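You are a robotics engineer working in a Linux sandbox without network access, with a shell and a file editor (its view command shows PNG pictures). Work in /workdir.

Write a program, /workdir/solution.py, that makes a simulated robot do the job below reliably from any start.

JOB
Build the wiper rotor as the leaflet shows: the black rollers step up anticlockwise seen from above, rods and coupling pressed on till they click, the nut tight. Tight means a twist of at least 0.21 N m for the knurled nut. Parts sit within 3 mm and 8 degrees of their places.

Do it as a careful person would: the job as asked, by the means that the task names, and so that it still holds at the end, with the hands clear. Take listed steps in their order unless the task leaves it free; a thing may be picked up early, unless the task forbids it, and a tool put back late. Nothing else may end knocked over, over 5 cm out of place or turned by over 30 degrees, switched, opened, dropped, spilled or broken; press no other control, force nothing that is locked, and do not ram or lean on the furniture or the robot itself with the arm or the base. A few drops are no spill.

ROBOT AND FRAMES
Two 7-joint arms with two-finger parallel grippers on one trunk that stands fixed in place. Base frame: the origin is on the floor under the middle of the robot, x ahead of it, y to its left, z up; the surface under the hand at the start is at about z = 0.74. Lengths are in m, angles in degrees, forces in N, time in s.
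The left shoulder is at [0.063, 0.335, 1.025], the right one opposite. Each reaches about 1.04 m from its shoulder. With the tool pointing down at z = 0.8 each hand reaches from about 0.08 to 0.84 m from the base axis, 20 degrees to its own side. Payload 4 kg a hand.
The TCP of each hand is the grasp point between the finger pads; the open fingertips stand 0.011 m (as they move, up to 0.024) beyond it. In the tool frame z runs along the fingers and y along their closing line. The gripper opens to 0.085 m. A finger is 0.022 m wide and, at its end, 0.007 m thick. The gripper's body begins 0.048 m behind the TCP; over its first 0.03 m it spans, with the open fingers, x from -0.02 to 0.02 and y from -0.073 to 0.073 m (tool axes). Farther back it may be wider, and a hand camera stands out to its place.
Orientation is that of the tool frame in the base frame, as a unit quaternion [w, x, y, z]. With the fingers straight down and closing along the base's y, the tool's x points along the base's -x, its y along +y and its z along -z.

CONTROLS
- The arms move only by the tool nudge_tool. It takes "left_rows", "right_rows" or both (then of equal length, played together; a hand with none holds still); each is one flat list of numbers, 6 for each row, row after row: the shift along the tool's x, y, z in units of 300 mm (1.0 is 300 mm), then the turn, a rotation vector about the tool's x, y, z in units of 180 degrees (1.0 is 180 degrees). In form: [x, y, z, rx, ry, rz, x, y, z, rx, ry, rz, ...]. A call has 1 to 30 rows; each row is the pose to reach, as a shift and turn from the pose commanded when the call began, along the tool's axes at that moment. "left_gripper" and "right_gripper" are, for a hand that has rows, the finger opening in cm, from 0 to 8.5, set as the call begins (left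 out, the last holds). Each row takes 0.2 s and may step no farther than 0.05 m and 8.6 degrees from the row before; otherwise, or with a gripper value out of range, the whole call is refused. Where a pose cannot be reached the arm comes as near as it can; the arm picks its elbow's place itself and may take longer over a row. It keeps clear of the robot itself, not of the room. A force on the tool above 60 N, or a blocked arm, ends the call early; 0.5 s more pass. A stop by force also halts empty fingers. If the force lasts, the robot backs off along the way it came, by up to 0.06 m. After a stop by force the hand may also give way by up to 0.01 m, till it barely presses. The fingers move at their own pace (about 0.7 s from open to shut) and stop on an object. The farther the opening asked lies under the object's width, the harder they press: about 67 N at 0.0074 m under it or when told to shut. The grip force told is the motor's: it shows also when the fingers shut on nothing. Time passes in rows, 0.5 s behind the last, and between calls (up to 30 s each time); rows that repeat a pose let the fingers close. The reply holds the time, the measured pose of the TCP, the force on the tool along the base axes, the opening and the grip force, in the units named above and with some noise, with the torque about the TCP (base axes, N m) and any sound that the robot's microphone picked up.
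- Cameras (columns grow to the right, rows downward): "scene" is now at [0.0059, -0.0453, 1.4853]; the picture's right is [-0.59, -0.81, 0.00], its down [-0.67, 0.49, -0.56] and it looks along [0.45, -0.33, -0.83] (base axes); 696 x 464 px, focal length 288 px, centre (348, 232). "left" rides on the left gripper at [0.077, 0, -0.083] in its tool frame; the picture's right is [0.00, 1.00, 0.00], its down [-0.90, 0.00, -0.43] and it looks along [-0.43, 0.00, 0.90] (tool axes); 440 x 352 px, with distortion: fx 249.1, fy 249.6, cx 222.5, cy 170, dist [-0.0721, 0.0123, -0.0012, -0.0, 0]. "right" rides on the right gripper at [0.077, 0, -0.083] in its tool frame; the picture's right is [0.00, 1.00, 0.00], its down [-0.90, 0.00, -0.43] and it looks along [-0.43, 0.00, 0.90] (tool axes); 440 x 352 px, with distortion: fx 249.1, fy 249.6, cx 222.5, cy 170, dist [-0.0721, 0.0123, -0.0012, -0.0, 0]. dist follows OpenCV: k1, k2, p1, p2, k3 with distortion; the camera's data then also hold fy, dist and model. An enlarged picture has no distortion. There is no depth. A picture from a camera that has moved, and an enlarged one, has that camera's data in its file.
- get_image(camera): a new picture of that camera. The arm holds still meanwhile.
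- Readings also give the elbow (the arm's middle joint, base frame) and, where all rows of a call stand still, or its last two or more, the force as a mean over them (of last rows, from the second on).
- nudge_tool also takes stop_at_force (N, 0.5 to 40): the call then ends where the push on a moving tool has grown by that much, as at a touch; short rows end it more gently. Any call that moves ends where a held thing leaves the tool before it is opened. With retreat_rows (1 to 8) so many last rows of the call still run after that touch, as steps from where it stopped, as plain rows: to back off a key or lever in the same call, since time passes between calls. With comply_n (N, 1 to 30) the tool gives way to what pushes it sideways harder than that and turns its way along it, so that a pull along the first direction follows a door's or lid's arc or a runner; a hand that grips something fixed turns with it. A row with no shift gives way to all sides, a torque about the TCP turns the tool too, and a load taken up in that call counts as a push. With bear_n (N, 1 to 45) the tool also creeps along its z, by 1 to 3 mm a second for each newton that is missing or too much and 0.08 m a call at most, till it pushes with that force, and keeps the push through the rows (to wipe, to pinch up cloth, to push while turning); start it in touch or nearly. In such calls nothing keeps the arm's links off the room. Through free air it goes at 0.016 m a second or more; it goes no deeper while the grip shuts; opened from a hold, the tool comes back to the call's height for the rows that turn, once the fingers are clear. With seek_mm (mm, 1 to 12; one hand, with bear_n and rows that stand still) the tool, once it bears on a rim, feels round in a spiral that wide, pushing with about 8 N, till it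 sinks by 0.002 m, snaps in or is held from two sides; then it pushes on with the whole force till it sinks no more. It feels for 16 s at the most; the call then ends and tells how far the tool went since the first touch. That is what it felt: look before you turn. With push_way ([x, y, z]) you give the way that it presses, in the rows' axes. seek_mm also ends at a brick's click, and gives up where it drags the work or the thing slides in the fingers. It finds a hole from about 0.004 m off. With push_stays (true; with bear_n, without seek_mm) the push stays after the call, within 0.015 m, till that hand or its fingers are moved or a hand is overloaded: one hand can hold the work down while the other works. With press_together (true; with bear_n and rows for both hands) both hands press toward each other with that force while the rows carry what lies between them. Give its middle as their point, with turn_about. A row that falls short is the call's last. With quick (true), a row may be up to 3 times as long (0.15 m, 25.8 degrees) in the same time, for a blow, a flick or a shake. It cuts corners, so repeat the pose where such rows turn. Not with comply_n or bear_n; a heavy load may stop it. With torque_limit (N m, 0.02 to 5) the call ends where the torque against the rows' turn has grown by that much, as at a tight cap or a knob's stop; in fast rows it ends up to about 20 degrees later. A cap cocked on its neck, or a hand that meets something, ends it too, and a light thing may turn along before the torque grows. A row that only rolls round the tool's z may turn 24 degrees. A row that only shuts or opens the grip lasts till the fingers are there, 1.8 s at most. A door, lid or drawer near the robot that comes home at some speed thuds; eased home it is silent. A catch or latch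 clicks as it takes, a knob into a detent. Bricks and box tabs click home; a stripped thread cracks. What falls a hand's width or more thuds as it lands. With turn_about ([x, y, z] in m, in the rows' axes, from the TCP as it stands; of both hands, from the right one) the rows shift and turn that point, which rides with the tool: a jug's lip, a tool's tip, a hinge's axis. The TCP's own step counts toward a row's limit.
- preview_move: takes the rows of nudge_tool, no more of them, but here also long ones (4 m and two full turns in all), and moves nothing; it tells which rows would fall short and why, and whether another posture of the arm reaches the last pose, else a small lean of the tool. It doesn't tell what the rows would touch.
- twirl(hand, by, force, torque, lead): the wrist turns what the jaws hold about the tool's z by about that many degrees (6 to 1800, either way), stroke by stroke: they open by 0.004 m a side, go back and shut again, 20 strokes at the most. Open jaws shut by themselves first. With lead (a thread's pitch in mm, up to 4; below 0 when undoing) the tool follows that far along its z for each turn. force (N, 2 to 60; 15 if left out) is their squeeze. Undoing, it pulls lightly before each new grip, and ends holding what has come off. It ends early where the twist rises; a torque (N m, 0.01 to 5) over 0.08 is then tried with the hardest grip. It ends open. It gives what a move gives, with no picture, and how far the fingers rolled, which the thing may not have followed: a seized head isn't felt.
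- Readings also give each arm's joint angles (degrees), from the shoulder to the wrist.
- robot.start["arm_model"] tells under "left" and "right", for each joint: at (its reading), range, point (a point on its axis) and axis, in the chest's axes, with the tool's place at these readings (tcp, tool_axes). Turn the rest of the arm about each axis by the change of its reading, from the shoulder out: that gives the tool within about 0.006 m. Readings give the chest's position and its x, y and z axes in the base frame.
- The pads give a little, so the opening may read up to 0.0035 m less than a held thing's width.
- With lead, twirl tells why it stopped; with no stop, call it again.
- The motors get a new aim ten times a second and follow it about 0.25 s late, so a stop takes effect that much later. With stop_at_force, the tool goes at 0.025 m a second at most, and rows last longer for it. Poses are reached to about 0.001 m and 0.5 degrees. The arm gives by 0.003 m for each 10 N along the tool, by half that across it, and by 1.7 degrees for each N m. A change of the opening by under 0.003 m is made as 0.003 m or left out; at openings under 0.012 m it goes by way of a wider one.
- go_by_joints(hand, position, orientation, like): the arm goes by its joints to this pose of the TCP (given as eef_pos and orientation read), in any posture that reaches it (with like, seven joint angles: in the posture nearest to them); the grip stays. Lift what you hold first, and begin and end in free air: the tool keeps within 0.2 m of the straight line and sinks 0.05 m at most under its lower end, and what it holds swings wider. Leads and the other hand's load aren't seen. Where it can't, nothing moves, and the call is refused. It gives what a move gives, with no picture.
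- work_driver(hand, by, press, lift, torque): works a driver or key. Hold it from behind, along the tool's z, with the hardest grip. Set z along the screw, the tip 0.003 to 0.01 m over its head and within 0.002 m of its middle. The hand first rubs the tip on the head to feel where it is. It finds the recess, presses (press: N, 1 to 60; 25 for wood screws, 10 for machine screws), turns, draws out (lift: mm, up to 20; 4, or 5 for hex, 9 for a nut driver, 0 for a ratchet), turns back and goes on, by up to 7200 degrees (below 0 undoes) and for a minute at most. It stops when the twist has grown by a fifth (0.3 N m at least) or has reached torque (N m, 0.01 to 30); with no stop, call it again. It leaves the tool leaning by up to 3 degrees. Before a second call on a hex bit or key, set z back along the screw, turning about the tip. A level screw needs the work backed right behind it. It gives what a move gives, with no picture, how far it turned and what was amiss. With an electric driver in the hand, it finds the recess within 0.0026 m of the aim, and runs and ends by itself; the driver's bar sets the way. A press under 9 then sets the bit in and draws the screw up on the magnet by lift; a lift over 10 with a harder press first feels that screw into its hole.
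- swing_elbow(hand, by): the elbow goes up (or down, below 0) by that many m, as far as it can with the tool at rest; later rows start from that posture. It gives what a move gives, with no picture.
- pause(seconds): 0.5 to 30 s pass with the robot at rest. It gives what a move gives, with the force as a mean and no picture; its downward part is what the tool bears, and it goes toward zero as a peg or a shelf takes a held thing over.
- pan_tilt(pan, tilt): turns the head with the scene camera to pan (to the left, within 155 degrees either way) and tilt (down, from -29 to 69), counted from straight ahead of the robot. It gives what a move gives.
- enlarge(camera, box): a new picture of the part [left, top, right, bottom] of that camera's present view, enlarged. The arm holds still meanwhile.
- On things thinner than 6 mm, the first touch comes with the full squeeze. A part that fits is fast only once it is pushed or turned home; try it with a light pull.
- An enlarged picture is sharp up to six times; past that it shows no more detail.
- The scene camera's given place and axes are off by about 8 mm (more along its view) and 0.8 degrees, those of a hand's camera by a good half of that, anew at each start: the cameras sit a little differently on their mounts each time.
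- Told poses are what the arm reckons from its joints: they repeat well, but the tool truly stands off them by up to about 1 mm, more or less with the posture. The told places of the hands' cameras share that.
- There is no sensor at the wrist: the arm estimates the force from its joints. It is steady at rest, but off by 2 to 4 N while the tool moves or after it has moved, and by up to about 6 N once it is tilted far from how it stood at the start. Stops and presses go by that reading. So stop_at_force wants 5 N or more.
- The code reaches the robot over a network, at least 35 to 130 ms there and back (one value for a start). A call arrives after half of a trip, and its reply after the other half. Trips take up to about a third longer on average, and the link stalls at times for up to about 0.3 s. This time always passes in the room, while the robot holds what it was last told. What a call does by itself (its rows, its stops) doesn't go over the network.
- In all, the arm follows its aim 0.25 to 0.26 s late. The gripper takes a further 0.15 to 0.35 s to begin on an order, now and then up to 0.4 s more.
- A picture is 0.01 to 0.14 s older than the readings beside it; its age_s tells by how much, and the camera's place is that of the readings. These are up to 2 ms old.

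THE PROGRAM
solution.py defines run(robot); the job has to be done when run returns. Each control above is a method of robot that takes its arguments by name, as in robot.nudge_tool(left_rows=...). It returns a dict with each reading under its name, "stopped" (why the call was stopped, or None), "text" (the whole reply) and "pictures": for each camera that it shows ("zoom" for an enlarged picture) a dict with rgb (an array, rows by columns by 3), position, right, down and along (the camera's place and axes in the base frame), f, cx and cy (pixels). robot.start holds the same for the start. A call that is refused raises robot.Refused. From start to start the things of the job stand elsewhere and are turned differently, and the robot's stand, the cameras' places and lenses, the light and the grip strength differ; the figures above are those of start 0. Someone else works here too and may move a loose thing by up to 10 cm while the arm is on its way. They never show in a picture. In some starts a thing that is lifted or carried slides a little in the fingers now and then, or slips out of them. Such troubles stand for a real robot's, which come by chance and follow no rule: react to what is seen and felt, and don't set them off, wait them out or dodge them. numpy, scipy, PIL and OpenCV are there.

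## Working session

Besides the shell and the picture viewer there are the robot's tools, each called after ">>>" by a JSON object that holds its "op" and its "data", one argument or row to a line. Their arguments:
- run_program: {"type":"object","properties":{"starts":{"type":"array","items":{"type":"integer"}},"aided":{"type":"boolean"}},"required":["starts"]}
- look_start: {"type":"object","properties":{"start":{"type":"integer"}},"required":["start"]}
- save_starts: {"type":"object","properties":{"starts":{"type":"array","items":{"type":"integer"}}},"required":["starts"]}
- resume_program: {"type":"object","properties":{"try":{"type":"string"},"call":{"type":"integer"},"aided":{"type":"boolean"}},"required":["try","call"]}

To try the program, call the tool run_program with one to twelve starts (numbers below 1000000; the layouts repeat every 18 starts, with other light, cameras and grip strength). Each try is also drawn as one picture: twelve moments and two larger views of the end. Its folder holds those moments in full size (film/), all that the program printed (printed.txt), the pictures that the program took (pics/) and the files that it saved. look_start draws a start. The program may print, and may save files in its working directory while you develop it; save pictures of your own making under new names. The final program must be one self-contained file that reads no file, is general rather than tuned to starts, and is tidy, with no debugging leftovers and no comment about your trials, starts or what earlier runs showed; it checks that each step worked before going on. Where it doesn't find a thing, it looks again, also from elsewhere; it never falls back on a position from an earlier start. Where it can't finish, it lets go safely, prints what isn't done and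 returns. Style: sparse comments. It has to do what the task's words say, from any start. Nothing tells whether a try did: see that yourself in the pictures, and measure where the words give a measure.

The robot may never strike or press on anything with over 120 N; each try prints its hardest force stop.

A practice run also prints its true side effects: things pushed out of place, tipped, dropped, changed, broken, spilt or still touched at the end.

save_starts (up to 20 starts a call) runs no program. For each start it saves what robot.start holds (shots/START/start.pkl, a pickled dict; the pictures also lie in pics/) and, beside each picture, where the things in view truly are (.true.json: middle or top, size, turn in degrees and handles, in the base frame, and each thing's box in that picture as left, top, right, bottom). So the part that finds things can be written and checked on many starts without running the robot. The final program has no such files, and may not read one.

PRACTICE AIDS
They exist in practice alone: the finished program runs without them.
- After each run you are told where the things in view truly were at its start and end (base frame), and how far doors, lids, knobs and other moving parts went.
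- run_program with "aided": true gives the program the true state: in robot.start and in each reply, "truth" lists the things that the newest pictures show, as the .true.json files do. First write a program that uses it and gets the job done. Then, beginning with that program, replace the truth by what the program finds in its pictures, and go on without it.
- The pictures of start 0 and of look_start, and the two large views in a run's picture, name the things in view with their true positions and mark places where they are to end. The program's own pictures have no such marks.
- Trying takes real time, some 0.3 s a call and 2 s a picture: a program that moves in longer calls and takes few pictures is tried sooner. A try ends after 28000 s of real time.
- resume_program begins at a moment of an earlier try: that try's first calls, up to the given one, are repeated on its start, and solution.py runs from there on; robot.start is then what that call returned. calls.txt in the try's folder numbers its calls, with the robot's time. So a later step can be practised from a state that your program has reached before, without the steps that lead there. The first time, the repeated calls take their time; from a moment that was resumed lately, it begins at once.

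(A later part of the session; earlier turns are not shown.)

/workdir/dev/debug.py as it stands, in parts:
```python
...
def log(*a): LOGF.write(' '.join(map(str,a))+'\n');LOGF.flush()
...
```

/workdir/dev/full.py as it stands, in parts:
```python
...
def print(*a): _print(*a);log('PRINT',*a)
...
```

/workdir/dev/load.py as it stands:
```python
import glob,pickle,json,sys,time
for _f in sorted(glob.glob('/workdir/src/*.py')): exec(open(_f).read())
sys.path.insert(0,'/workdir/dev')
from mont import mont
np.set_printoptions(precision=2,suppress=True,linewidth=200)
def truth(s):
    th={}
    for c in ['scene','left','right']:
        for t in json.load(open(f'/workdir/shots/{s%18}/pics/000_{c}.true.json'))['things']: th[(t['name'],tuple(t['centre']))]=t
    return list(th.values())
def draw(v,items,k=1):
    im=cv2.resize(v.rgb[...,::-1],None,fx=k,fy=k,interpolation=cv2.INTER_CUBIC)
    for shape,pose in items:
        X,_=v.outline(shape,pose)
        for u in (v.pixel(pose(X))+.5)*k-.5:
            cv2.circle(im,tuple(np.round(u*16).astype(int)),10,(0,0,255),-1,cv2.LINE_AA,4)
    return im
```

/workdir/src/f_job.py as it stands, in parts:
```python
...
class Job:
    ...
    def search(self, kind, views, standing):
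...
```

```bash
cd /workdir && sleep 45; cat /tmp/bash_jobs.1000/fe29e321a5f8/stdout; grep -nE "PRINT|^==|examine |round|  turn|  shift|  drag|landing|pick t" mock/16/log.txt | sed -n '/layer 3 of rod B/,/layer 3 of rod C/p' | grep -v "jump<" | cut -c1-200 | head -60
```

```text
st(s.q),h+'_elbow':list(s.C.forward(s.q)[1][3]/1000),h+'_grasp_force':50})
      1 The nut took a twist of about 0.33 N m.
      1 The rotor is built.
      1 MOCK end 13 on 19 / 19 t 828 jumps 89 calls 488 pics 157 real 128
      1 MOCK slip white roller [ 616. -177.  753.]
      1 white roller in layer 1 of rod C: the move was cut short
      1 white roller in layer 3 of rod B: the fingers did not get hold of the white roller
      1 MOCK touch white roller [ 648. -160.  765.] t 569
      5 white roller in layer 3 of rod B: the fingers did not get hold of the white roller
      1 The nut took a twist of about 0.28 N m.
      1 The rotor is built.
      1 MOCK end 16 on 19 / 19 t 1461 jumps 235 calls 699 pics 334 real 608
422:== white roller in layer 3 of rod B cpu 103
428:  examine white roller 90 [ 628.1 -163.1  753.2] 1.00 views 88 91 -> (90, array([ 628.1, -163.2,  753.2]), 49, 90)
429:  turn inf None
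430:  shift white roller (array([ 633.4, -167.8,  765.4]), array([   0.,    0., -100.]), array([-65.8, -75.3,   0. ]), 9.0)
434:play<go<pick t=492.9 [ 633.4 -167.8  765.4] F [0. 0. 0.] w 46.0 g 50 
435:play<grip<pick t=493.9 [ 633.4 -167.8  765.4] F [0. 0. 0.] w 24.5 g 50 
436:play<grip<pick t=494.9 [ 633.4 -167.8  765.4] F [0. 0. 0.] w 45.0 g 50 
455:  examine white roller 90 [ 640.1 -149.6  753.1] 1.00 views 109 112 -> (90, array([ 639.8, -149.5,  753.2]), 49, 90)
456:  round distr0(537,-276,1.0) coupl0(623,-433,1.0) knurl0(413,-260,1.0) black0(476,-307,1.0) top s0(745,-401,0.9) white90(639,-149,1.0)
457:PRINT white roller in layer 3 of rod B: the fingers did not get hold of the white roller
462:  examine white roller 90 [ 639.8 -149.5  753.2] 1.00 views 112 115 -> (90, array([ 639.8, -149.5,  753.1]), 49, 90)
463:  turn inf None
464:  shift white roller (array([ 648.2, -159.9,  765.3]), array([-26.7,  32.8, -90.6]), array([-77.6, -63.1,   0. ]), 14.0)
469:play<go<pick t=566.7 [ 648.2 -159.9  765.3] F [0. 0. 0.] w 50.0 g 50 
470:play<grip<pick t=567.7 [ 648.2 -159.9  765.3] F [0. 0. 0.] w 24.5 g 50 
471:play<grip<pick t=568.7 [ 648.2 -159.9  765.3] F [0. 0. 0.] w 50.0 g 50 
490:  examine white roller 90 [ 653.7 -138.6  753.1] 1.00 views 133 136 -> (90, array([ 653.5, -138.3,  753. ]), 49, 90)
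495:  examine knurled nut 180 [ 413.1 -260.5  748.6] 1.00 views 136 139 -> (0, array([ 412.7, -260.5,  748.5]), 11, 0)
496:  round distr0(536,-276,1.0) coupl0(623,-433,1.0) black0(476,-307,1.0) top s0(745,-401,0.9) white90(653,-138,1.0) knurl0(412,-260,1.0)
497:PRINT white roller in layer 3 of rod B: the fingers did not get hold of the white roller
502:  examine white roller 90 [ 653.5 -138.3  753. ] 1.00 views 139 142 -> (90, array([ 653.6, -138.3,  753. ]), 49, 90)
503:  turn inf None
504:  shift white roller (array([ 662.7, -154.7,  764.5]), array([-31.2,  56.2, -76.6]), array([87.4, 48.5,  0. ]), 19.0)
509:play<go<pick t=651.1 [ 662.7 -154.7  764.5] F [0. 0. 0.] w 55.0 g 50 
510:play<grip<pick t=652.1 [ 662.7 -154.7  764.5] F [0. 0. 0.] w 24.5 g 50 
511:play<grip<pick t=653.1 [ 662.7 -154.7  764.5] F [0. 0. 0.] w 55.0 g 50 
530:  examine white roller 90 [ 638.7 -146.8  753. ] 0.85 views 160 163 -> (90, array([ 638.8, -146.5,  753.1]), 49, 90)
531:  round distr0(537,-276,1.0) coupl0(623,-433,1.0) knurl0(413,-260,1.0) black0(476,-307,1.0) top s0(745,-401,0.9) white90(638,-146,1.0)
532:PRINT white roller in layer 3 of rod B: the fingers did not get hold of the white roller
537:  examine white roller 90 [ 638.8 -146.5  753.1] 1.00 views 163 166 -> (90, array([ 638.8, -146.5,  753.1]), 49, 90)
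538:  turn inf None
539:  shift white roller (array([ 649.4, -159.7,  765.1]), array([-36.2,  44.5, -81.9]), array([-77.6, -63.1,   0. ]), 14.0)
544:play<go<pick t=731.4 [ 649.4 -159.7  765.1] F [0. 0. 0.] w 50.0 g 50 
545:play<grip<pick t=732.4 [ 649.4 -159.7  765.1] F [0. 0. 0.] w 24.5 g 50 
546:play<grip<pick t=733.4 [ 649.4 -159.7  765.1] F [0. 0. 0.] w 50.0 g 50 
564:  examine white roller 90 [ 625.2 -157.9  753. ] 1.00 views 184 187 -> (90, array([ 625. , -157.7,  753.1]), 49, 90)
565:  round distr0(537,-276,1.0) coupl0(623,-433,1.0) knurl0(413,-260,1.0) black0(476,-307,1.0) top s0(745,-401,0.9) white90(624,-157,1.0)
566:PRINT white roller in layer 3 of rod B: the fingers did not get hold of the white roller
571:  examine white roller 90 [ 625.  -157.7  753.1] 1.00 views 187 190 -> (90, array([ 625. , -157.7,  753.1]), 49, 90)
572:  turn inf None
573:  shift white roller (array([ 628.4, -163.9,  765.3]), array([   0.,    0., -100.]), array([-87.3, -48.7,   0. ]), 19.0)
578:play<go<pick t=806.0 [ 628.4 -163.9  765.3] F [0. 0. 0.] w 55.0 g 50 
579:play<grip<pick t=807.0 [ 628.4 -163.9  765.3] F [0. 0. 0.] w 24.5 g 50 
580:play<grip<pick t=808.0 [ 628.4 -163.9  765.3] F [0. 0. 0.] w 55.0 g 50 
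599:  examine white roller 90 [ 613.4 -164.3  753. ] 1.00 views 208 211 -> (90, array([ 613.2, -164.3,  753.1]), 49, 90)
600:  round distr0(537,-276,1.0) coupl0(623,-433,1.0) knurl0(413,-260,1.0) black0(476,-307,1.0) top s0(745,-401,0.9) white90(613,-164,1.0)
601:PRINT white roller in layer 3 of rod B: the fingers did not get hold of the white roller
606:  examine white roller 90 [ 613.2 -164.3  753.1] 1.00 views 211 214 -> (90, array([ 613.2, -164.3,  753.1]), 49, 90)
607:  turn inf None
608:  shift white roller (array([ 622.4, -180.8,  764.7]), array([-31.2,  56.2, -76.6]), array([87.5, 48.5,  0. ]), 19.0)
613:play<go<pick t=873.5 [ 622.4 -180.8  764.7] F [0. 0. 0.] w 55.0 g 50 
614:play<grip<pick t=874.5 [ 622.4 -180.8  764.7] F [0. 0. 0.] w 24.5 g 50 
615:play<grip<pick t=875.5 [ 622.4 -180.8  764.7] F [0. 0. 0.] w 55.0 g 50 
633:  examine white roller 90 [ 598.5 -172.9  753. ] 1.00 views 232 235 -> (90, array([ 598.5, -172.6,  753.1]), 49, 90)
634:  round distr0(537,-276,1.0) coupl0(623,-433,1.0) knurl0(413,-260,1.0) black0(476,-307,1.0) top s0(745,-401,0.9) white90(598,-172,1.0)
635:PRINT white roller in layer 3 of rod B: the fingers did not get hold of the white roller
640:  examine white roller 90 [ 598.5 -172.6  753.1] 1.00 views 235 238 -> (90, array([ 598.5, -172.6,  753.1]), 49, 90)
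641:  turn inf None
642:  shift white roller (array([ 595.4, -180.5,  770.6]), array([  3.1,   8.1, -99.6]), array([-93.4,  35.8,   0. ]), 19.0)
647:play<go<pick t=952.3 [ 595.4 -180.5  770.6] F [0. 0. 0.] w 45.0 g 50 
```

```bash
cd /workdir; rm -rf src_038; cp -r src src_038; rm -rf runs/00[3-9]*/pics runs/01*/pics runs/02*/pics
```

```text
(no output)
```

>>> {"op": "run_program", "data": {
  "starts": [136,137,138,139,140,141,142,143,144,145,146,147]
}}

```text
start 136: the program ran to its end; ended at 934 s after 593 calls; force stops 0; side effects: none; picture: runs/038_start136/film.png
truly, at the start (base frame, m): rotor shaft middle [0.571, -0.098, 0.836], turned -81.0 degrees; thrust ring middle [0.724, -0.053, 0.744], turned 150.0 degrees; short roller middle [0.317, 0.127, 0.75], turned -96.0 degrees; long roller middle [0.595, 0.175, 0.758], turned 33.0 degrees; long roller middle [0.363, -0.175, 0.758], turned -11.0 degrees; thrust ring middle [0.61, 0.118, 0.744], turned 33.0 degrees; long roller middle [0.548, 0.065, 0.758], turned 147.0 degrees; short roller middle [0.336, 0.044, 0.75], turned -66.0 degrees; long roller middle [0.386, -0.055, 0.758], turned -131.0 degrees; thrust ring middle [0.519, 0.112, 0.744], turned 20.0 degrees; long roller middle [0.357, -0.227, 0.758], turned 34.0 degrees; long roller middle [0.487, -0.204, 0.758], turned -147.0 degrees; short roller middle [0.495, 0.044, 0.75], turned 92.0 degrees; top spider middle [0.496, -0.306, 0.75], turned -107.0 degrees; distributor dish middle [0.655, -0.319, 0.747], turned -99.0 degrees; guide rod middle [0.725, -0.185, 0.807], turned -90.0 degrees
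truly, at the end (base frame, m): rotor shaft middle [0.572, -0.097, 0.836], turned -83.0 degrees; thrust ring middle [0.589, -0.056, 0.765], turned 74.0 degrees; short roller middle [0.599, -0.133, 0.851], turned 145.0 degrees; long roller middle [0.529, -0.102, 0.843], turned 14.0 degrees; long roller middle [0.599, -0.131, 0.823], turned 56.0 degrees; thrust ring middle [0.599, -0.132, 0.765], turned 65.0 degrees; long roller middle [0.6, -0.132, 0.787], turned -153.0 degrees; short roller middle [0.529, -0.102, 0.815], turned -90.0 degrees; long roller middle [0.59, -0.056, 0.807], turned 67.0 degrees; thrust ring middle [0.528, -0.102, 0.765], turned -42.0 degrees; long roller middle [0.59, -0.056, 0.843], turned 42.0 degrees; long roller middle [0.529, -0.102, 0.787], turned -135.0 degrees; short roller middle [0.589, -0.055, 0.779], turned -172.0 degrees; top spider middle [0.561, -0.098, 0.873], turned -84.0 degrees; distributor dish middle [0.572, -0.097, 0.89], turned -58.0 degrees; guide rod middle [0.589, -0.056, 0.812], turned -39.0 degrees
The nut took a twist of about 0.32 N m.
The rotor is built.

start 137: the program ran to its end; ended at 951 s after 589 calls; force stops 0; side effects: none; picture: runs/038_start137/film.png
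truly, at the start (base frame, m): rotor shaft middle [0.516, -0.183, 0.836], turned 161.0 degrees; thrust ring middle [0.513, 0.058, 0.744], turned 112.0 degrees; short roller middle [0.213, -0.048, 0.75], turned -122.0 degrees; long roller middle [0.393, -0.075, 0.758], turned 96.0 degrees; long roller middle [0.382, 0.006, 0.758], turned 68.0 degrees; thrust ring middle [0.594, -0.05, 0.744], turned 62.0 degrees; long roller middle [0.321, -0.148, 0.758], turned 86.0 degrees; short roller middle [0.284, 0.045, 0.75], turned -42.0 degrees; long roller middle [0.522, -0.013, 0.758], turned -59.0 degrees; thrust ring middle [0.269, -0.224, 0.744], turned 114.0 degrees; long roller middle [0.443, 0.036, 0.758], turned -45.0 degrees; long roller middle [0.332, -0.036, 0.758], turned -97.0 degrees; short roller middle [0.392, -0.149, 0.75], turned -160.0 degrees; top spider middle [0.407, -0.433, 0.75], turned 159.0 degrees; distributor dish middle [0.272, -0.411, 0.747], turned 11.0 degrees; guide rod middle [0.625, -0.185, 0.807], turned -90.0 degrees
truly, at the end (base frame, m): rotor shaft middle [0.521, -0.183, 0.836], turned 142.0 degrees; thrust ring middle [0.478, -0.176, 0.765], turned 86.0 degrees; short roller middle [0.538, -0.225, 0.851], turned 104.0 degrees; long roller middle [0.479, -0.176, 0.787], turned 64.0 degrees; long roller middle [0.55, -0.148, 0.843], turned 40.0 degrees; thrust ring middle [0.549, -0.148, 0.765], turned -53.0 degrees; long roller middle [0.55, -0.149, 0.807], turned 68.0 degrees; short roller middle [0.479, -0.176, 0.815], turned -93.0 degrees; long roller middle [0.539, -0.224, 0.787], turned -174.0 degrees; long roller middle [0.539, -0.223, 0.823], turned 2.0 degrees; long roller middle [0.479, -0.177, 0.843], turned -150.0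 degrees; short roller middle [0.549, -0.147, 0.779], turned -173.0 degrees; top spider middle [0.526, -0.193, 0.873], turned 21.0 degrees; distributor dish middle [0.522, -0.183, 0.89], turned -3.0 degrees; guide rod middle [0.549, -0.148, 0.812], turned -54.0 degrees; guide rod middle [0.478, -0.176, 0.812], turned -73.0 degrees
The nut took a twist of about 0.39 N m.
The rotor is built.

start 138: the program ran to its end; ended at 1085 s after 669 calls; force stops 0; side effects: none; picture: runs/038_start138/film.png
truly, at the start (base frame, m): rotor shaft middle [0.55, -0.142, 0.836], turned 89.0 degrees; thrust ring middle [0.364, 0.008, 0.744], turned 159.0 degrees; short roller middle [0.52, -0.289, 0.75], turned -38.0 degrees; long roller middle [0.377, -0.222, 0.758], turned 162.0 degrees; long roller middle [0.361, -0.057, 0.758], turned 152.0 degrees; thrust ring middle [0.664, -0.114, 0.744], turned -46.0 degrees; long roller middle [0.434, -0.213, 0.758], turned 72.0 degrees; short roller middle [0.317, -0.115, 0.75], turned 154.0 degrees; long roller middle [0.563, 0.019, 0.758], turned 146.0 degrees; thrust ring middle [0.565, -0.355, 0.744], turned -105.0 degrees; long roller middle [0.284, -0.164, 0.758], turned -163.0 degrees; long roller middle [0.467, -0.31, 0.758], turned 49.0 degrees; short roller middle [0.294, -0.262, 0.75], turned -41.0 degrees; top spider middle [0.387, -0.514, 0.75], turned 10.0 degrees; distributor dish middle [0.625, -0.466, 0.747], turned 100.0 degrees; guide rod middle [0.675, -0.285, 0.807], turned -90.0 degrees
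truly, at the end (base frame, m): rotor shaft middle [0.552, -0.142, 0.836], turned 77.0 degrees; short roller middle [0.596, -0.153, 0.779], turned -91.0 degrees; long roller middle [0.596, -0.153, 0.807], turned 153.0 degrees; long roller middle [0.523, -0.175, 0.823], turned 140.0 degrees; thrust ring middle [0.596, -0.152, 0.765], turned -82.0 degrees; long roller middle [0.539, -0.1, 0.787], turned 26.0 degrees; short roller middle [0.54, -0.101, 0.815], turned -27.0 degrees; long roller middle [0.522, -0.175, 0.787], turned 135.0 degrees; thrust ring middle [0.54, -0.1, 0.765], turned -157.0 degrees; long roller middle [0.539, -0.101, 0.843], turned -90.0 degrees; long roller middle [0.596, -0.152, 0.843], turned 67.0 degrees; short roller middle [0.523, -0.175, 0.851], turned -153.0 degrees; top spider middle [0.563, -0.145, 0.873], turned 77.0 degrees; distributor dish middle [0.553, -0.142, 0.89], turned 97.0 degrees; guide rod middle [0.595, -0.152, 0.812], turned -102.0 degrees; guide rod middle [0.54, -0.1, 0.812], turned -7.0 degrees
calibrating the camera: the pictures of the rotor do not agree
white roller in layer 2 of rod A: the white roller is not where it was
black roller in layer 2 of rod B: the move was cut short
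The nut took a twist of about 0.52 N m.
The rotor is built.

start 139: the program ran to its end; ended at 947 s after 602 calls; force stops 0; side effects: none; picture: runs/038_start139/film.png
truly, at the start (base frame, m): rotor shaft middle [0.517, -0.153, 0.836], turned -105.0 degrees; thrust ring middle [0.632, -0.177, 0.744], turned -83.0 degrees; short roller middle [0.384, -0.105, 0.75], turned 91.0 degrees; long roller middle [0.743, 0.039, 0.758], turned 31.0 degrees; long roller middle [0.514, -0.03, 0.758], turned -37.0 degrees; thrust ring middle [0.553, -0.312, 0.744], turned 16.0 degrees; long roller middle [0.621, -0.032, 0.758], turned -32.0 degrees; short roller middle [0.529, 0.03, 0.75], turned 164.0 degrees; long roller middle [0.391, -0.024, 0.758], turned 177.0 degrees; thrust ring middle [0.348, -0.241, 0.744], turned -36.0 degrees; long roller middle [0.629, -0.086, 0.758], turned 164.0 degrees; long roller middle [0.392, -0.156, 0.758], turned 111.0 degrees; short roller middle [0.679, -0.142, 0.75], turned -51.0 degrees; top spider middle [0.438, -0.307, 0.75], turned -97.0 degrees; distributor dish middle [0.403, -0.484, 0.747], turned -76.0 degrees; guide rod middle [0.725, -0.285, 0.807], turned -90.0 degrees
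truly, at the end (base frame, m): rotor shaft middle [0.519, -0.152, 0.836], turned -118.0 degrees; short roller middle [0.556, -0.127, 0.779], turned 98.0 degrees; long roller middle [0.481, -0.131, 0.843], turned -16.0 degrees; long roller middle [0.557, -0.128, 0.843], turned -64.0 degrees; thrust ring middle [0.48, -0.132, 0.765], turned 6.0 degrees; long roller middle [0.556, -0.128, 0.807], turned 3.0 degrees; short roller middle [0.522, -0.195, 0.851], turned -168.0 degrees; long roller middle [0.521, -0.196, 0.823], turned -151.0 degrees; thrust ring middle [0.521, -0.196, 0.765], turned 20.0 degrees; long roller middle [0.52, -0.196, 0.787], turned -151.0 degrees; long roller middle [0.481, -0.132, 0.787], turned 72.0 degrees; short roller middle [0.48, -0.132, 0.815], turned -80.0 degrees; top spider middle [0.51, -0.147, 0.873], turned -118.0 degrees; distributor dish middle [0.519, -0.152, 0.89], turned -49.0 degrees; guide rod middle [0.556, -0.128, 0.812], turned -57.0 degrees; guide rod middle [0.48, -0.132, 0.812], turned 28.0 degrees
white roller in layer 1 of rod B: the white roller is not where it was
The nut took a twist of about 0.44 N m.
The rotor is built.

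start 140: the program ran to its end; ended at 912 s after 597 calls; force stops 0; side effects: none; picture: runs/038_start140/film.png
truly, at the start (base frame, m): rotor shaft middle [0.4, -0.057, 0.836], turned -97.0 degrees; thrust ring middle [0.537, -0.124, 0.744], turned -69.0 degrees; short roller middle [0.595, 0.106, 0.75], turned -156.0 degrees; long roller middle [0.292, 0.059, 0.758], turned 20.0 degrees; long roller middle [0.448, -0.244, 0.758], turned -3.0 degrees; thrust ring middle [0.508, 0.02, 0.744], turned -145.0 degrees; long roller middle [0.287, -0.001, 0.758], turned -50.0 degrees; short roller middle [0.348, 0.144, 0.75], turned -3.0 degrees; long roller middle [0.378, 0.063, 0.758], turned -137.0 degrees; thrust ring middle [0.495, 0.128, 0.744], turned 139.0 degrees; long roller middle [0.278, -0.06, 0.758], turned -147.0 degrees; long roller middle [0.547, -0.067, 0.758], turned 146.0 degrees; short roller middle [0.622, -0.098, 0.75], turned -122.0 degrees; top spider middle [0.271, -0.299, 0.75], turned -163.0 degrees; distributor dish middle [0.478, -0.355, 0.747], turned -124.0 degrees; guide rod middle [0.625, -0.185, 0.807], turned -90.0 degrees
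truly, at the end (base frame, m): rotor shaft middle [0.402, -0.055, 0.836], turned -104.0 degrees; thrust ring middle [0.358, -0.045, 0.765], turned -109.0 degrees; short roller middle [0.413, -0.096, 0.851], turned -113.0 degrees; long roller middle [0.432, -0.023, 0.843], turned -25.0 degrees; long roller middle [0.359, -0.044, 0.843], turned 2.0 degrees; thrust ring middle [0.433, -0.023, 0.765], turned 171.0 degrees; long roller middle [0.432, -0.023, 0.807], turned -16.0 degrees; short roller middle [0.433, -0.023, 0.779], turned 3.0 degrees; long roller middle [0.414, -0.097, 0.787], turned -116.0 degrees; thrust ring middle [0.413, -0.098, 0.765], turned 172.0 degrees; long roller middle [0.358, -0.044, 0.787], turned 179.0 degrees; long roller middle [0.413, -0.097, 0.823], turned -158.0 degrees; short roller middle [0.359, -0.044, 0.815], turned -154.0 degrees; top spider middle [0.409, -0.047, 0.873], turned 136.0 degrees; distributor dish middle [0.401, -0.055, 0.89], turned -74.0 degrees; guide rod middle [0.432, -0.023, 0.812], turned -54.0 degrees
The nut took a twist of about 0.43 N m.
The rotor is built.

start 141: the program ran to its end; ended at 952 s after 595 calls; force stops 0; side effects: none; picture: runs/038_start141/film.png
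truly, at the start (base frame, m): rotor shaft middle [0.338, -0.35, 0.836], turned -37.0 degrees; thrust ring middle [0.354, 0.018, 0.744], turned 77.0 degrees; short roller middle [0.433, 0.031, 0.75], turned 134.0 degrees; long roller middle [0.536, 0.102, 0.758], turned 9.0 degrees; long roller middle [0.57, -0.069, 0.758], turned 77.0 degrees; thrust ring middle [0.486, 0.01, 0.744], turned -112.0 degrees; long roller middle [0.685, -0.041, 0.758], turned -61.0 degrees; short roller middle [0.308, -0.036, 0.75], turned 175.0 degrees; long roller middle [0.272, 0.064, 0.758], turned 90.0 degrees; thrust ring middle [0.613, -0.121, 0.744], turned -68.0 degrees; long roller middle [0.668, -0.09, 0.758], turned -102.0 degrees; long roller middle [0.6, -0.257, 0.758], turned -62.0 degrees; short roller middle [0.538, -0.26, 0.75], turned -135.0 degrees; top spider middle [0.421, -0.141, 0.75], turned -165.0 degrees; distributor dish middle [0.603, -0.346, 0.747], turned -84.0 degrees; guide rod middle [0.675, -0.235, 0.807], turned -90.0 degrees
truly, at the end (base frame, m): rotor shaft middle [0.336, -0.348, 0.836], turned -47.0 degrees; thrust ring middle [0.304, -0.378, 0.765], turned 54.0 degrees; short roller middle [0.379, -0.36, 0.851], turned 72.0 degrees; long roller middle [0.305, -0.378, 0.843], turned 12.0 degrees; long roller middle [0.378, -0.361, 0.787], turned -14.0 degrees; thrust ring middle [0.378, -0.36, 0.765], turned -147.0 degrees; long roller middle [0.326, -0.305, 0.843], turned -168.0 degrees; short roller middle [0.305, -0.377, 0.815], turned 179.0 degrees; long roller middle [0.326, -0.305, 0.807], turned 91.0 degrees; thrust ring middle [0.327, -0.305, 0.765], turned 73.0 degrees; long roller middle [0.378, -0.36, 0.823], turned -150.0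 degrees; long roller middle [0.305, -0.378, 0.787], turned -176.0 degrees; short roller middle [0.327, -0.305, 0.779], turned -77.0 degrees; top spider middle [0.334, -0.337, 0.873], turned -167.0 degrees; distributor dish middle [0.336, -0.347, 0.89], turned -72.0 degrees; guide rod middle [0.379, -0.36, 0.812], turned -117.0 degrees
calibrating the camera: the pictures of the rotor do not agree
The nut took a twist of about 0.26 N m.
The rotor is built.

start 142: the program ran to its end; ended at 968 s after 612 calls; force stops 0; side effects: none; picture: runs/038_start142/film.png
truly, at the start (base frame, m): rotor shaft middle [0.594, -0.101, 0.836], turned 83.0 degrees; thrust ring middle [0.446, 0.067, 0.744], turned 78.0 degrees; short roller middle [0.469, -0.121, 0.75], turned -53.0 degrees; long roller middle [0.398, -0.127, 0.758], turned 155.0 degrees; long roller middle [0.62, -0.232, 0.758], turned -175.0 degrees; thrust ring middle [0.695, -0.161, 0.744], turned 151.0 degrees; long roller middle [0.59, 0.018, 0.758], turned -67.0 degrees; short roller middle [0.457, -0.054, 0.75], turned -39.0 degrees; long roller middle [0.469, -0.211, 0.758], turned -173.0 degrees; thrust ring middle [0.724, 0.051, 0.744], turned 175.0 degrees; long roller middle [0.646, 0.051, 0.758], turned -9.0 degrees; long roller middle [0.745, -0.037, 0.758], turned 13.0 degrees; short roller middle [0.475, -0.307, 0.75], turned -29.0 degrees; top spider middle [0.746, -0.402, 0.75], turned -107.0 degrees; distributor dish middle [0.537, -0.276, 0.747], turned 86.0 degrees; guide rod middle [0.775, -0.185, 0.807], turned -90.0 degrees
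truly, at the end (base frame, m): rotor shaft middle [0.561, -0.152, 0.836], turned 65.0 degrees; thrust ring middle [0.525, -0.178, 0.765], turned 78.0 degrees; short roller middle [0.557, -0.108, 0.779], turned -127.0 degrees; long roller middle [0.557, -0.109, 0.807], turned 78.0 degrees; long roller middle [0.524, -0.177, 0.787], turned -114.0 degrees; thrust ring middle [0.556, -0.108, 0.765], turned 83.0 degrees; long roller middle [0.601, -0.171, 0.823], turned -134.0 degrees; short roller middle [0.525, -0.177, 0.815], turned -26.0 degrees; long roller middle [0.6, -0.17, 0.787], turned 162.0 degrees; thrust ring middle [0.6, -0.171, 0.765], turned -21.0 degrees; long roller middle [0.525, -0.177, 0.843], turned -15.0 degrees; long roller middle [0.557, -0.108, 0.843], turned -47.0 degrees; short roller middle [0.602, -0.171, 0.851], turned -59.0 degrees; top spider middle [0.551, -0.158, 0.873], turned -55.0 degrees; distributor dish middle [0.561, -0.152, 0.89], turned 71.0 degrees; guide rod middle [0.557, -0.109, 0.812], turned -129.0 degrees
calibrating the camera: the rotor is not where it was
The nut took a twist of about 0.47 N m.
The rotor is built.

start 143: the program ran to its end; ended at 1109 s after 680 calls; force stops 0; side effects: none; picture: runs/038_start143/film.png
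truly, at the start (base frame, m): rotor shaft middle [0.532, -0.142, 0.836], turned -88.0 degrees; thrust ring middle [0.386, -0.091, 0.744], turned -63.0 degrees; short roller middle [0.369, 0.008, 0.75], turned -77.0 degrees; long roller middle [0.431, 0.0, 0.758], turned 32.0 degrees; long roller middle [0.371, 0.069, 0.758], turned -96.0 degrees; thrust ring middle [0.612, -0.01, 0.744], turned -98.0 degrees; long roller middle [0.43, 0.111, 0.758], turned -50.0 degrees; short roller middle [0.671, -0.266, 0.75], turned 131.0 degrees; long roller middle [0.569, -0.026, 0.758], turned -92.0 degrees; thrust ring middle [0.525, -0.047, 0.744], turned 167.0 degrees; long roller middle [0.42, -0.146, 0.758], turned 144.0 degrees; long roller middle [0.581, 0.035, 0.758], turned -145.0 degrees; short roller middle [0.49, -0.309, 0.75], turned -75.0 degrees; top spider middle [0.362, -0.254, 0.75], turned -147.0 degrees; distributor dish middle [0.379, -0.396, 0.747], turned -3.0 degrees; guide rod middle [0.725, -0.235, 0.807], turned -90.0 degrees
truly, at the end (base frame, m): rotor shaft middle [0.534, -0.141, 0.836], turned -101.0 degrees; thrust ring middle [0.491, -0.133, 0.765], turned -107.0 degrees; short roller middle [0.548, -0.183, 0.851], turned 150.0 degrees; long roller middle [0.564, -0.109, 0.807], turned -2.0 degrees; long roller middle [0.564, -0.108, 0.843], turned -132.0 degrees; thrust ring middle [0.548, -0.183, 0.765], turned 3.0 degrees; long roller middle [0.492, -0.133, 0.843], turned -92.0 degrees; short roller middle [0.492, -0.133, 0.815], turned 129.0 degrees; long roller middle [0.548, -0.184, 0.787], turned -30.0 degrees; thrust ring middle [0.563, -0.107, 0.765], turned 123.0 degrees; long roller middle [0.491, -0.133, 0.787], turned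 99.0 degrees; long roller middle [0.549, -0.183, 0.823], turned -97.0 degrees; short roller middle [0.564, -0.108, 0.779], turned 8.0 degrees; top spider middle [0.542, -0.133, 0.873], turned 138.0 degrees; distributor dish middle [0.534, -0.141, 0.89], turned -5.0 degrees; guide rod middle [0.563, -0.108, 0.812], turned -57.0 degrees
guide rod B: the guide rod has left the fingers
white roller in layer 1 of rod C: the white roller is not where it was
The nut took a twist of about 0.27 N m.
The rotor is built.

start 144: the program ran to its end; ended at 1097 s after 661 calls; force stops 0; side effects: none; picture: runs/038_start144/film.png
truly, at the start (base frame, m): rotor shaft middle [0.406, -0.404, 0.836], turned -105.0 degrees; thrust ring middle [0.559, -0.084, 0.744], turned -110.0 degrees; short roller middle [0.312, -0.084, 0.75], turned -69.0 degrees; long roller middle [0.327, -0.025, 0.758], turned -45.0 degrees; long roller middle [0.488, 0.114, 0.758], turned 20.0 degrees; thrust ring middle [0.317, 0.078, 0.744], turned -102.0 degrees; long roller middle [0.384, -0.099, 0.758], turned -113.0 degrees; short roller middle [0.502, -0.061, 0.75], turned -170.0 degrees; long roller middle [0.539, -0.007, 0.758], turned -177.0 degrees; thrust ring middle [0.318, 0.026, 0.744], turned 33.0 degrees; long roller middle [0.441, 0.015, 0.758], turned -103.0 degrees; long roller middle [0.432, -0.072, 0.758], turned 176.0 degrees; short roller middle [0.569, -0.167, 0.75], turned -55.0 degrees; top spider middle [0.453, -0.207, 0.75], turned -14.0 degrees; distributor dish middle [0.226, -0.484, 0.747], turned -95.0 degrees; guide rod middle [0.625, -0.235, 0.807], turned -90.0 degrees
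truly, at the end (base frame, m): rotor shaft middle [0.409, -0.406, 0.836], turned -105.0 degrees; thrust ring middle [0.366, -0.394, 0.765], turned -168.0 degrees; short roller middle [0.367, -0.395, 0.815], turned -107.0 degrees; long roller middle [0.441, -0.375, 0.807], turned -136.0 degrees; long roller middle [0.367, -0.395, 0.843], turned -38.0 degrees; long roller middle [0.367, -0.395, 0.787], turned -160.0 degrees; short roller middle [0.421, -0.448, 0.851], turned -119.0 degrees; long roller middle [0.421, -0.448, 0.823], turned -125.0 degrees; long roller middle [0.44, -0.374, 0.843], turned -131.0 degrees; long roller middle [0.42, -0.448, 0.787], turned -128.0 degrees; short roller middle [0.441, -0.374, 0.779], turned -79.0 degrees; top spider middle [0.399, -0.403, 0.873], turned -105.0 degrees; distributor dish middle [0.409, -0.406, 0.89], turned -161.0 degrees; guide rod middle [0.42, -0.448, 0.812], turned -31.0 degrees; guide rod middle [0.366, -0.394, 0.812], turned -63.0 degrees; guide rod middle [0.44, -0.374, 0.812], turned -51.0 degrees
guide rod B: the guide rod has left the fingers
thrust ring on rod A: the thrust ring is not where it was
The nut took a twist of about 0.26 N m.
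The rotor is built.

start 145: the program ran to its end; ended at 1028 s after 610 calls; force stops 0; side effects: none; picture: runs/038_start145/film.png
truly, at the start (base frame, m): rotor shaft middle [0.733, -0.136, 0.836], turned -170.0 degrees; thrust ring middle [0.374, 0.112, 0.744], turned 93.0 degrees; short roller middle [0.473, -0.126, 0.75], turned -119.0 degrees; long roller middle [0.523, -0.034, 0.758], turned 122.0 degrees; long roller middle [0.524, 0.023, 0.758], turned 89.0 degrees; thrust ring middle [0.555, -0.175, 0.744], turned 100.0 degrees; long roller middle [0.613, -0.064, 0.758], turned 15.0 degrees; short roller middle [0.613, -0.147, 0.75], turned 84.0 degrees; long roller middle [0.465, -0.075, 0.758], turned 61.0 degrees; thrust ring middle [0.355, -0.019, 0.744], turned 115.0 degrees; long roller middle [0.406, -0.13, 0.758], turned -52.0 degrees; long roller middle [0.525, -0.112, 0.758], turned -5.0 degrees; short roller middle [0.655, 0.074, 0.75], turned 24.0 degrees; top spider middle [0.48, -0.328, 0.75], turned -98.0 degrees; distributor dish middle [0.43, -0.474, 0.747], turned 82.0 degrees; guide rod middle [0.775, -0.235, 0.807], turned -90.0 degrees
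truly, at the end (base frame, m): rotor shaft middle [0.734, -0.136, 0.836], turned -170.0 degrees; thrust ring middle [0.775, -0.151, 0.765], turned -34.0 degrees; short roller middle [0.776, -0.151, 0.851], turned -180.0 degrees; long roller middle [0.775, -0.152, 0.823], turned 17.0 degrees; long roller middle [0.727, -0.093, 0.843], turned -22.0 degrees; thrust ring middle [0.727, -0.093, 0.765], turned -155.0 degrees; long roller middle [0.7, -0.165, 0.787], turned 40.0 degrees; short roller middle [0.726, -0.093, 0.779], turned 139.0 degrees; long roller middle [0.7, -0.163, 0.843], turned 51.0 degrees; thrust ring middle [0.701, -0.165, 0.765], turned 131.0 degrees; long roller middle [0.775, -0.151, 0.787], turned 98.0 degrees; long roller middle [0.727, -0.093, 0.807], turned 100.0 degrees; short roller middle [0.701, -0.164, 0.815], turned 41.0 degrees; top spider middle [0.726, -0.143, 0.873], turned -50.0 degrees; distributor dish middle [0.734, -0.136, 0.89], turned -75.0 degrees; guide rod middle [0.726, -0.093, 0.812], turned -125.0 degrees
The nut took a twist of about 0.27 N m.
The rotor is built.

start 146: the program ran to its end; ended at 1107 s after 648 calls; force stops 0; side effects: none; picture: runs/038_start146/film.png
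truly, at the start (base frame, m): rotor shaft middle [0.565, -0.095, 0.836], turned 12.0 degrees; thrust ring middle [0.391, -0.033, 0.744], turned 34.0 degrees; short roller middle [0.495, 0.098, 0.75], turned -29.0 degrees; long roller middle [0.547, 0.068, 0.758], turned 123.0 degrees; long roller middle [0.299, -0.385, 0.758], turned -51.0 degrees; thrust ring middle [0.641, 0.018, 0.744], turned 24.0 degrees; long roller middle [0.277, 0.014, 0.758], turned -105.0 degrees; short roller middle [0.375, 0.084, 0.75], turned -72.0 degrees; long roller middle [0.279, -0.054, 0.758], turned -1.0 degrees; thrust ring middle [0.311, 0.077, 0.744], turned -13.0 degrees; long roller middle [0.348, 0.159, 0.758], turned 2.0 degrees; long roller middle [0.296, -0.208, 0.758], turned 21.0 degrees; short roller middle [0.378, -0.372, 0.75], turned 13.0 degrees; top spider middle [0.401, -0.13, 0.75], turned 118.0 degrees; distributor dish middle [0.558, -0.223, 0.747], turned 10.0 degrees; guide rod middle [0.675, -0.185, 0.807], turned -90.0 degrees
truly, at the end (base frame, m): rotor shaft middle [0.567, -0.093, 0.836], turned 2.0 degrees; thrust ring middle [0.528, -0.073, 0.765], turned -19.0 degrees; short roller middle [0.604, -0.069, 0.779], turned -74.0 degrees; long roller middle [0.529, -0.072, 0.787], turned 75.0 degrees; long roller middle [0.528, -0.072, 0.843], turned 70.0 degrees; thrust ring middle [0.604, -0.07, 0.765], turned -16.0 degrees; long roller middle [0.568, -0.137, 0.823], turned -94.0 degrees; short roller middle [0.529, -0.072, 0.815], turned -124.0 degrees; long roller middle [0.568, -0.138, 0.787], turned 19.0 degrees; thrust ring middle [0.568, -0.138, 0.765], turned -7.0 degrees; long roller middle [0.605, -0.07, 0.843], turned -56.0 degrees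; long roller middle [0.604, -0.071, 0.807], turned -22.0 degrees; short roller middle [0.568, -0.136, 0.851], turned -77.0 degrees; top spider middle [0.576, -0.088, 0.873], turned 121.0 degrees; distributor dish middle [0.567, -0.093, 0.89], turned 25.0 degrees; guide rod middle [0.604, -0.07, 0.812], turned -68.0 degrees
black roller in layer 3 of rod C: the move was cut short
The nut took a twist of about 0.46 N m.
The rotor is built.

start 147: the program ran to its end; ended at 1100 s after 649 calls; force stops 0; side effects: none; picture: runs/038_start147/film.png
truly, at the start (base frame, m): rotor shaft middle [0.486, -0.266, 0.836], turned 154.0 degrees; thrust ring middle [0.54, -0.121, 0.744], turned -164.0 degrees; short roller middle [0.476, 0.091, 0.75], turned -171.0 degrees; long roller middle [0.673, -0.004, 0.758], turned -67.0 degrees; long roller middle [0.583, 0.146, 0.758], turned -174.0 degrees; thrust ring middle [0.588, -0.08, 0.744], turned 138.0 degrees; long roller middle [0.586, -0.144, 0.758], turned -11.0 degrees; short roller middle [0.642, -0.074, 0.75], turned -60.0 degrees; long roller middle [0.615, 0.016, 0.758], turned 39.0 degrees; thrust ring middle [0.514, 0.004, 0.744], turned -16.0 degrees; long roller middle [0.533, 0.102, 0.758], turned -174.0 degrees; long roller middle [0.518, -0.048, 0.758], turned -147.0 degrees; short roller middle [0.716, -0.135, 0.75], turned -91.0 degrees; top spider middle [0.57, -0.437, 0.75], turned 9.0 degrees; distributor dish middle [0.443, -0.13, 0.747], turned 136.0 degrees; guide rod middle [0.725, -0.185, 0.807], turned -90.0 degrees
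truly, at the end (base frame, m): rotor shaft middle [0.486, -0.265, 0.836], turned 154.0 degrees; thrust ring middle [0.505, -0.225, 0.765], turned 119.0 degrees; short roller middle [0.512, -0.302, 0.851], turned 78.0 degrees; long roller middle [0.506, -0.226, 0.807], turned -176.0 degrees; long roller middle [0.505, -0.226, 0.843], turned 75.0 degrees; thrust ring middle [0.442, -0.269, 0.765], turned 115.0 degrees; long roller middle [0.443, -0.268, 0.787], turned -13.0 degrees; short roller middle [0.506, -0.225, 0.779], turned 4.0 degrees; long roller middle [0.511, -0.301, 0.787], turned -44.0 degrees; thrust ring middle [0.51, -0.302, 0.765], turned -141.0 degrees; long roller middle [0.511, -0.301, 0.823], turned -116.0 degrees; long roller middle [0.444, -0.268, 0.843], turned -86.0 degrees; short roller middle [0.443, -0.268, 0.815], turned -25.0 degrees; top spider middle [0.475, -0.266, 0.873], turned -87.0 degrees; distributor dish middle [0.487, -0.266, 0.89], turned 103.0 degrees; guide rod middle [0.511, -0.302, 0.812], turned -146.0 degrees
white roller in layer 1 of rod C: the move was cut short
The nut took a twist of about 0.26 N m.
The rotor is built.
```

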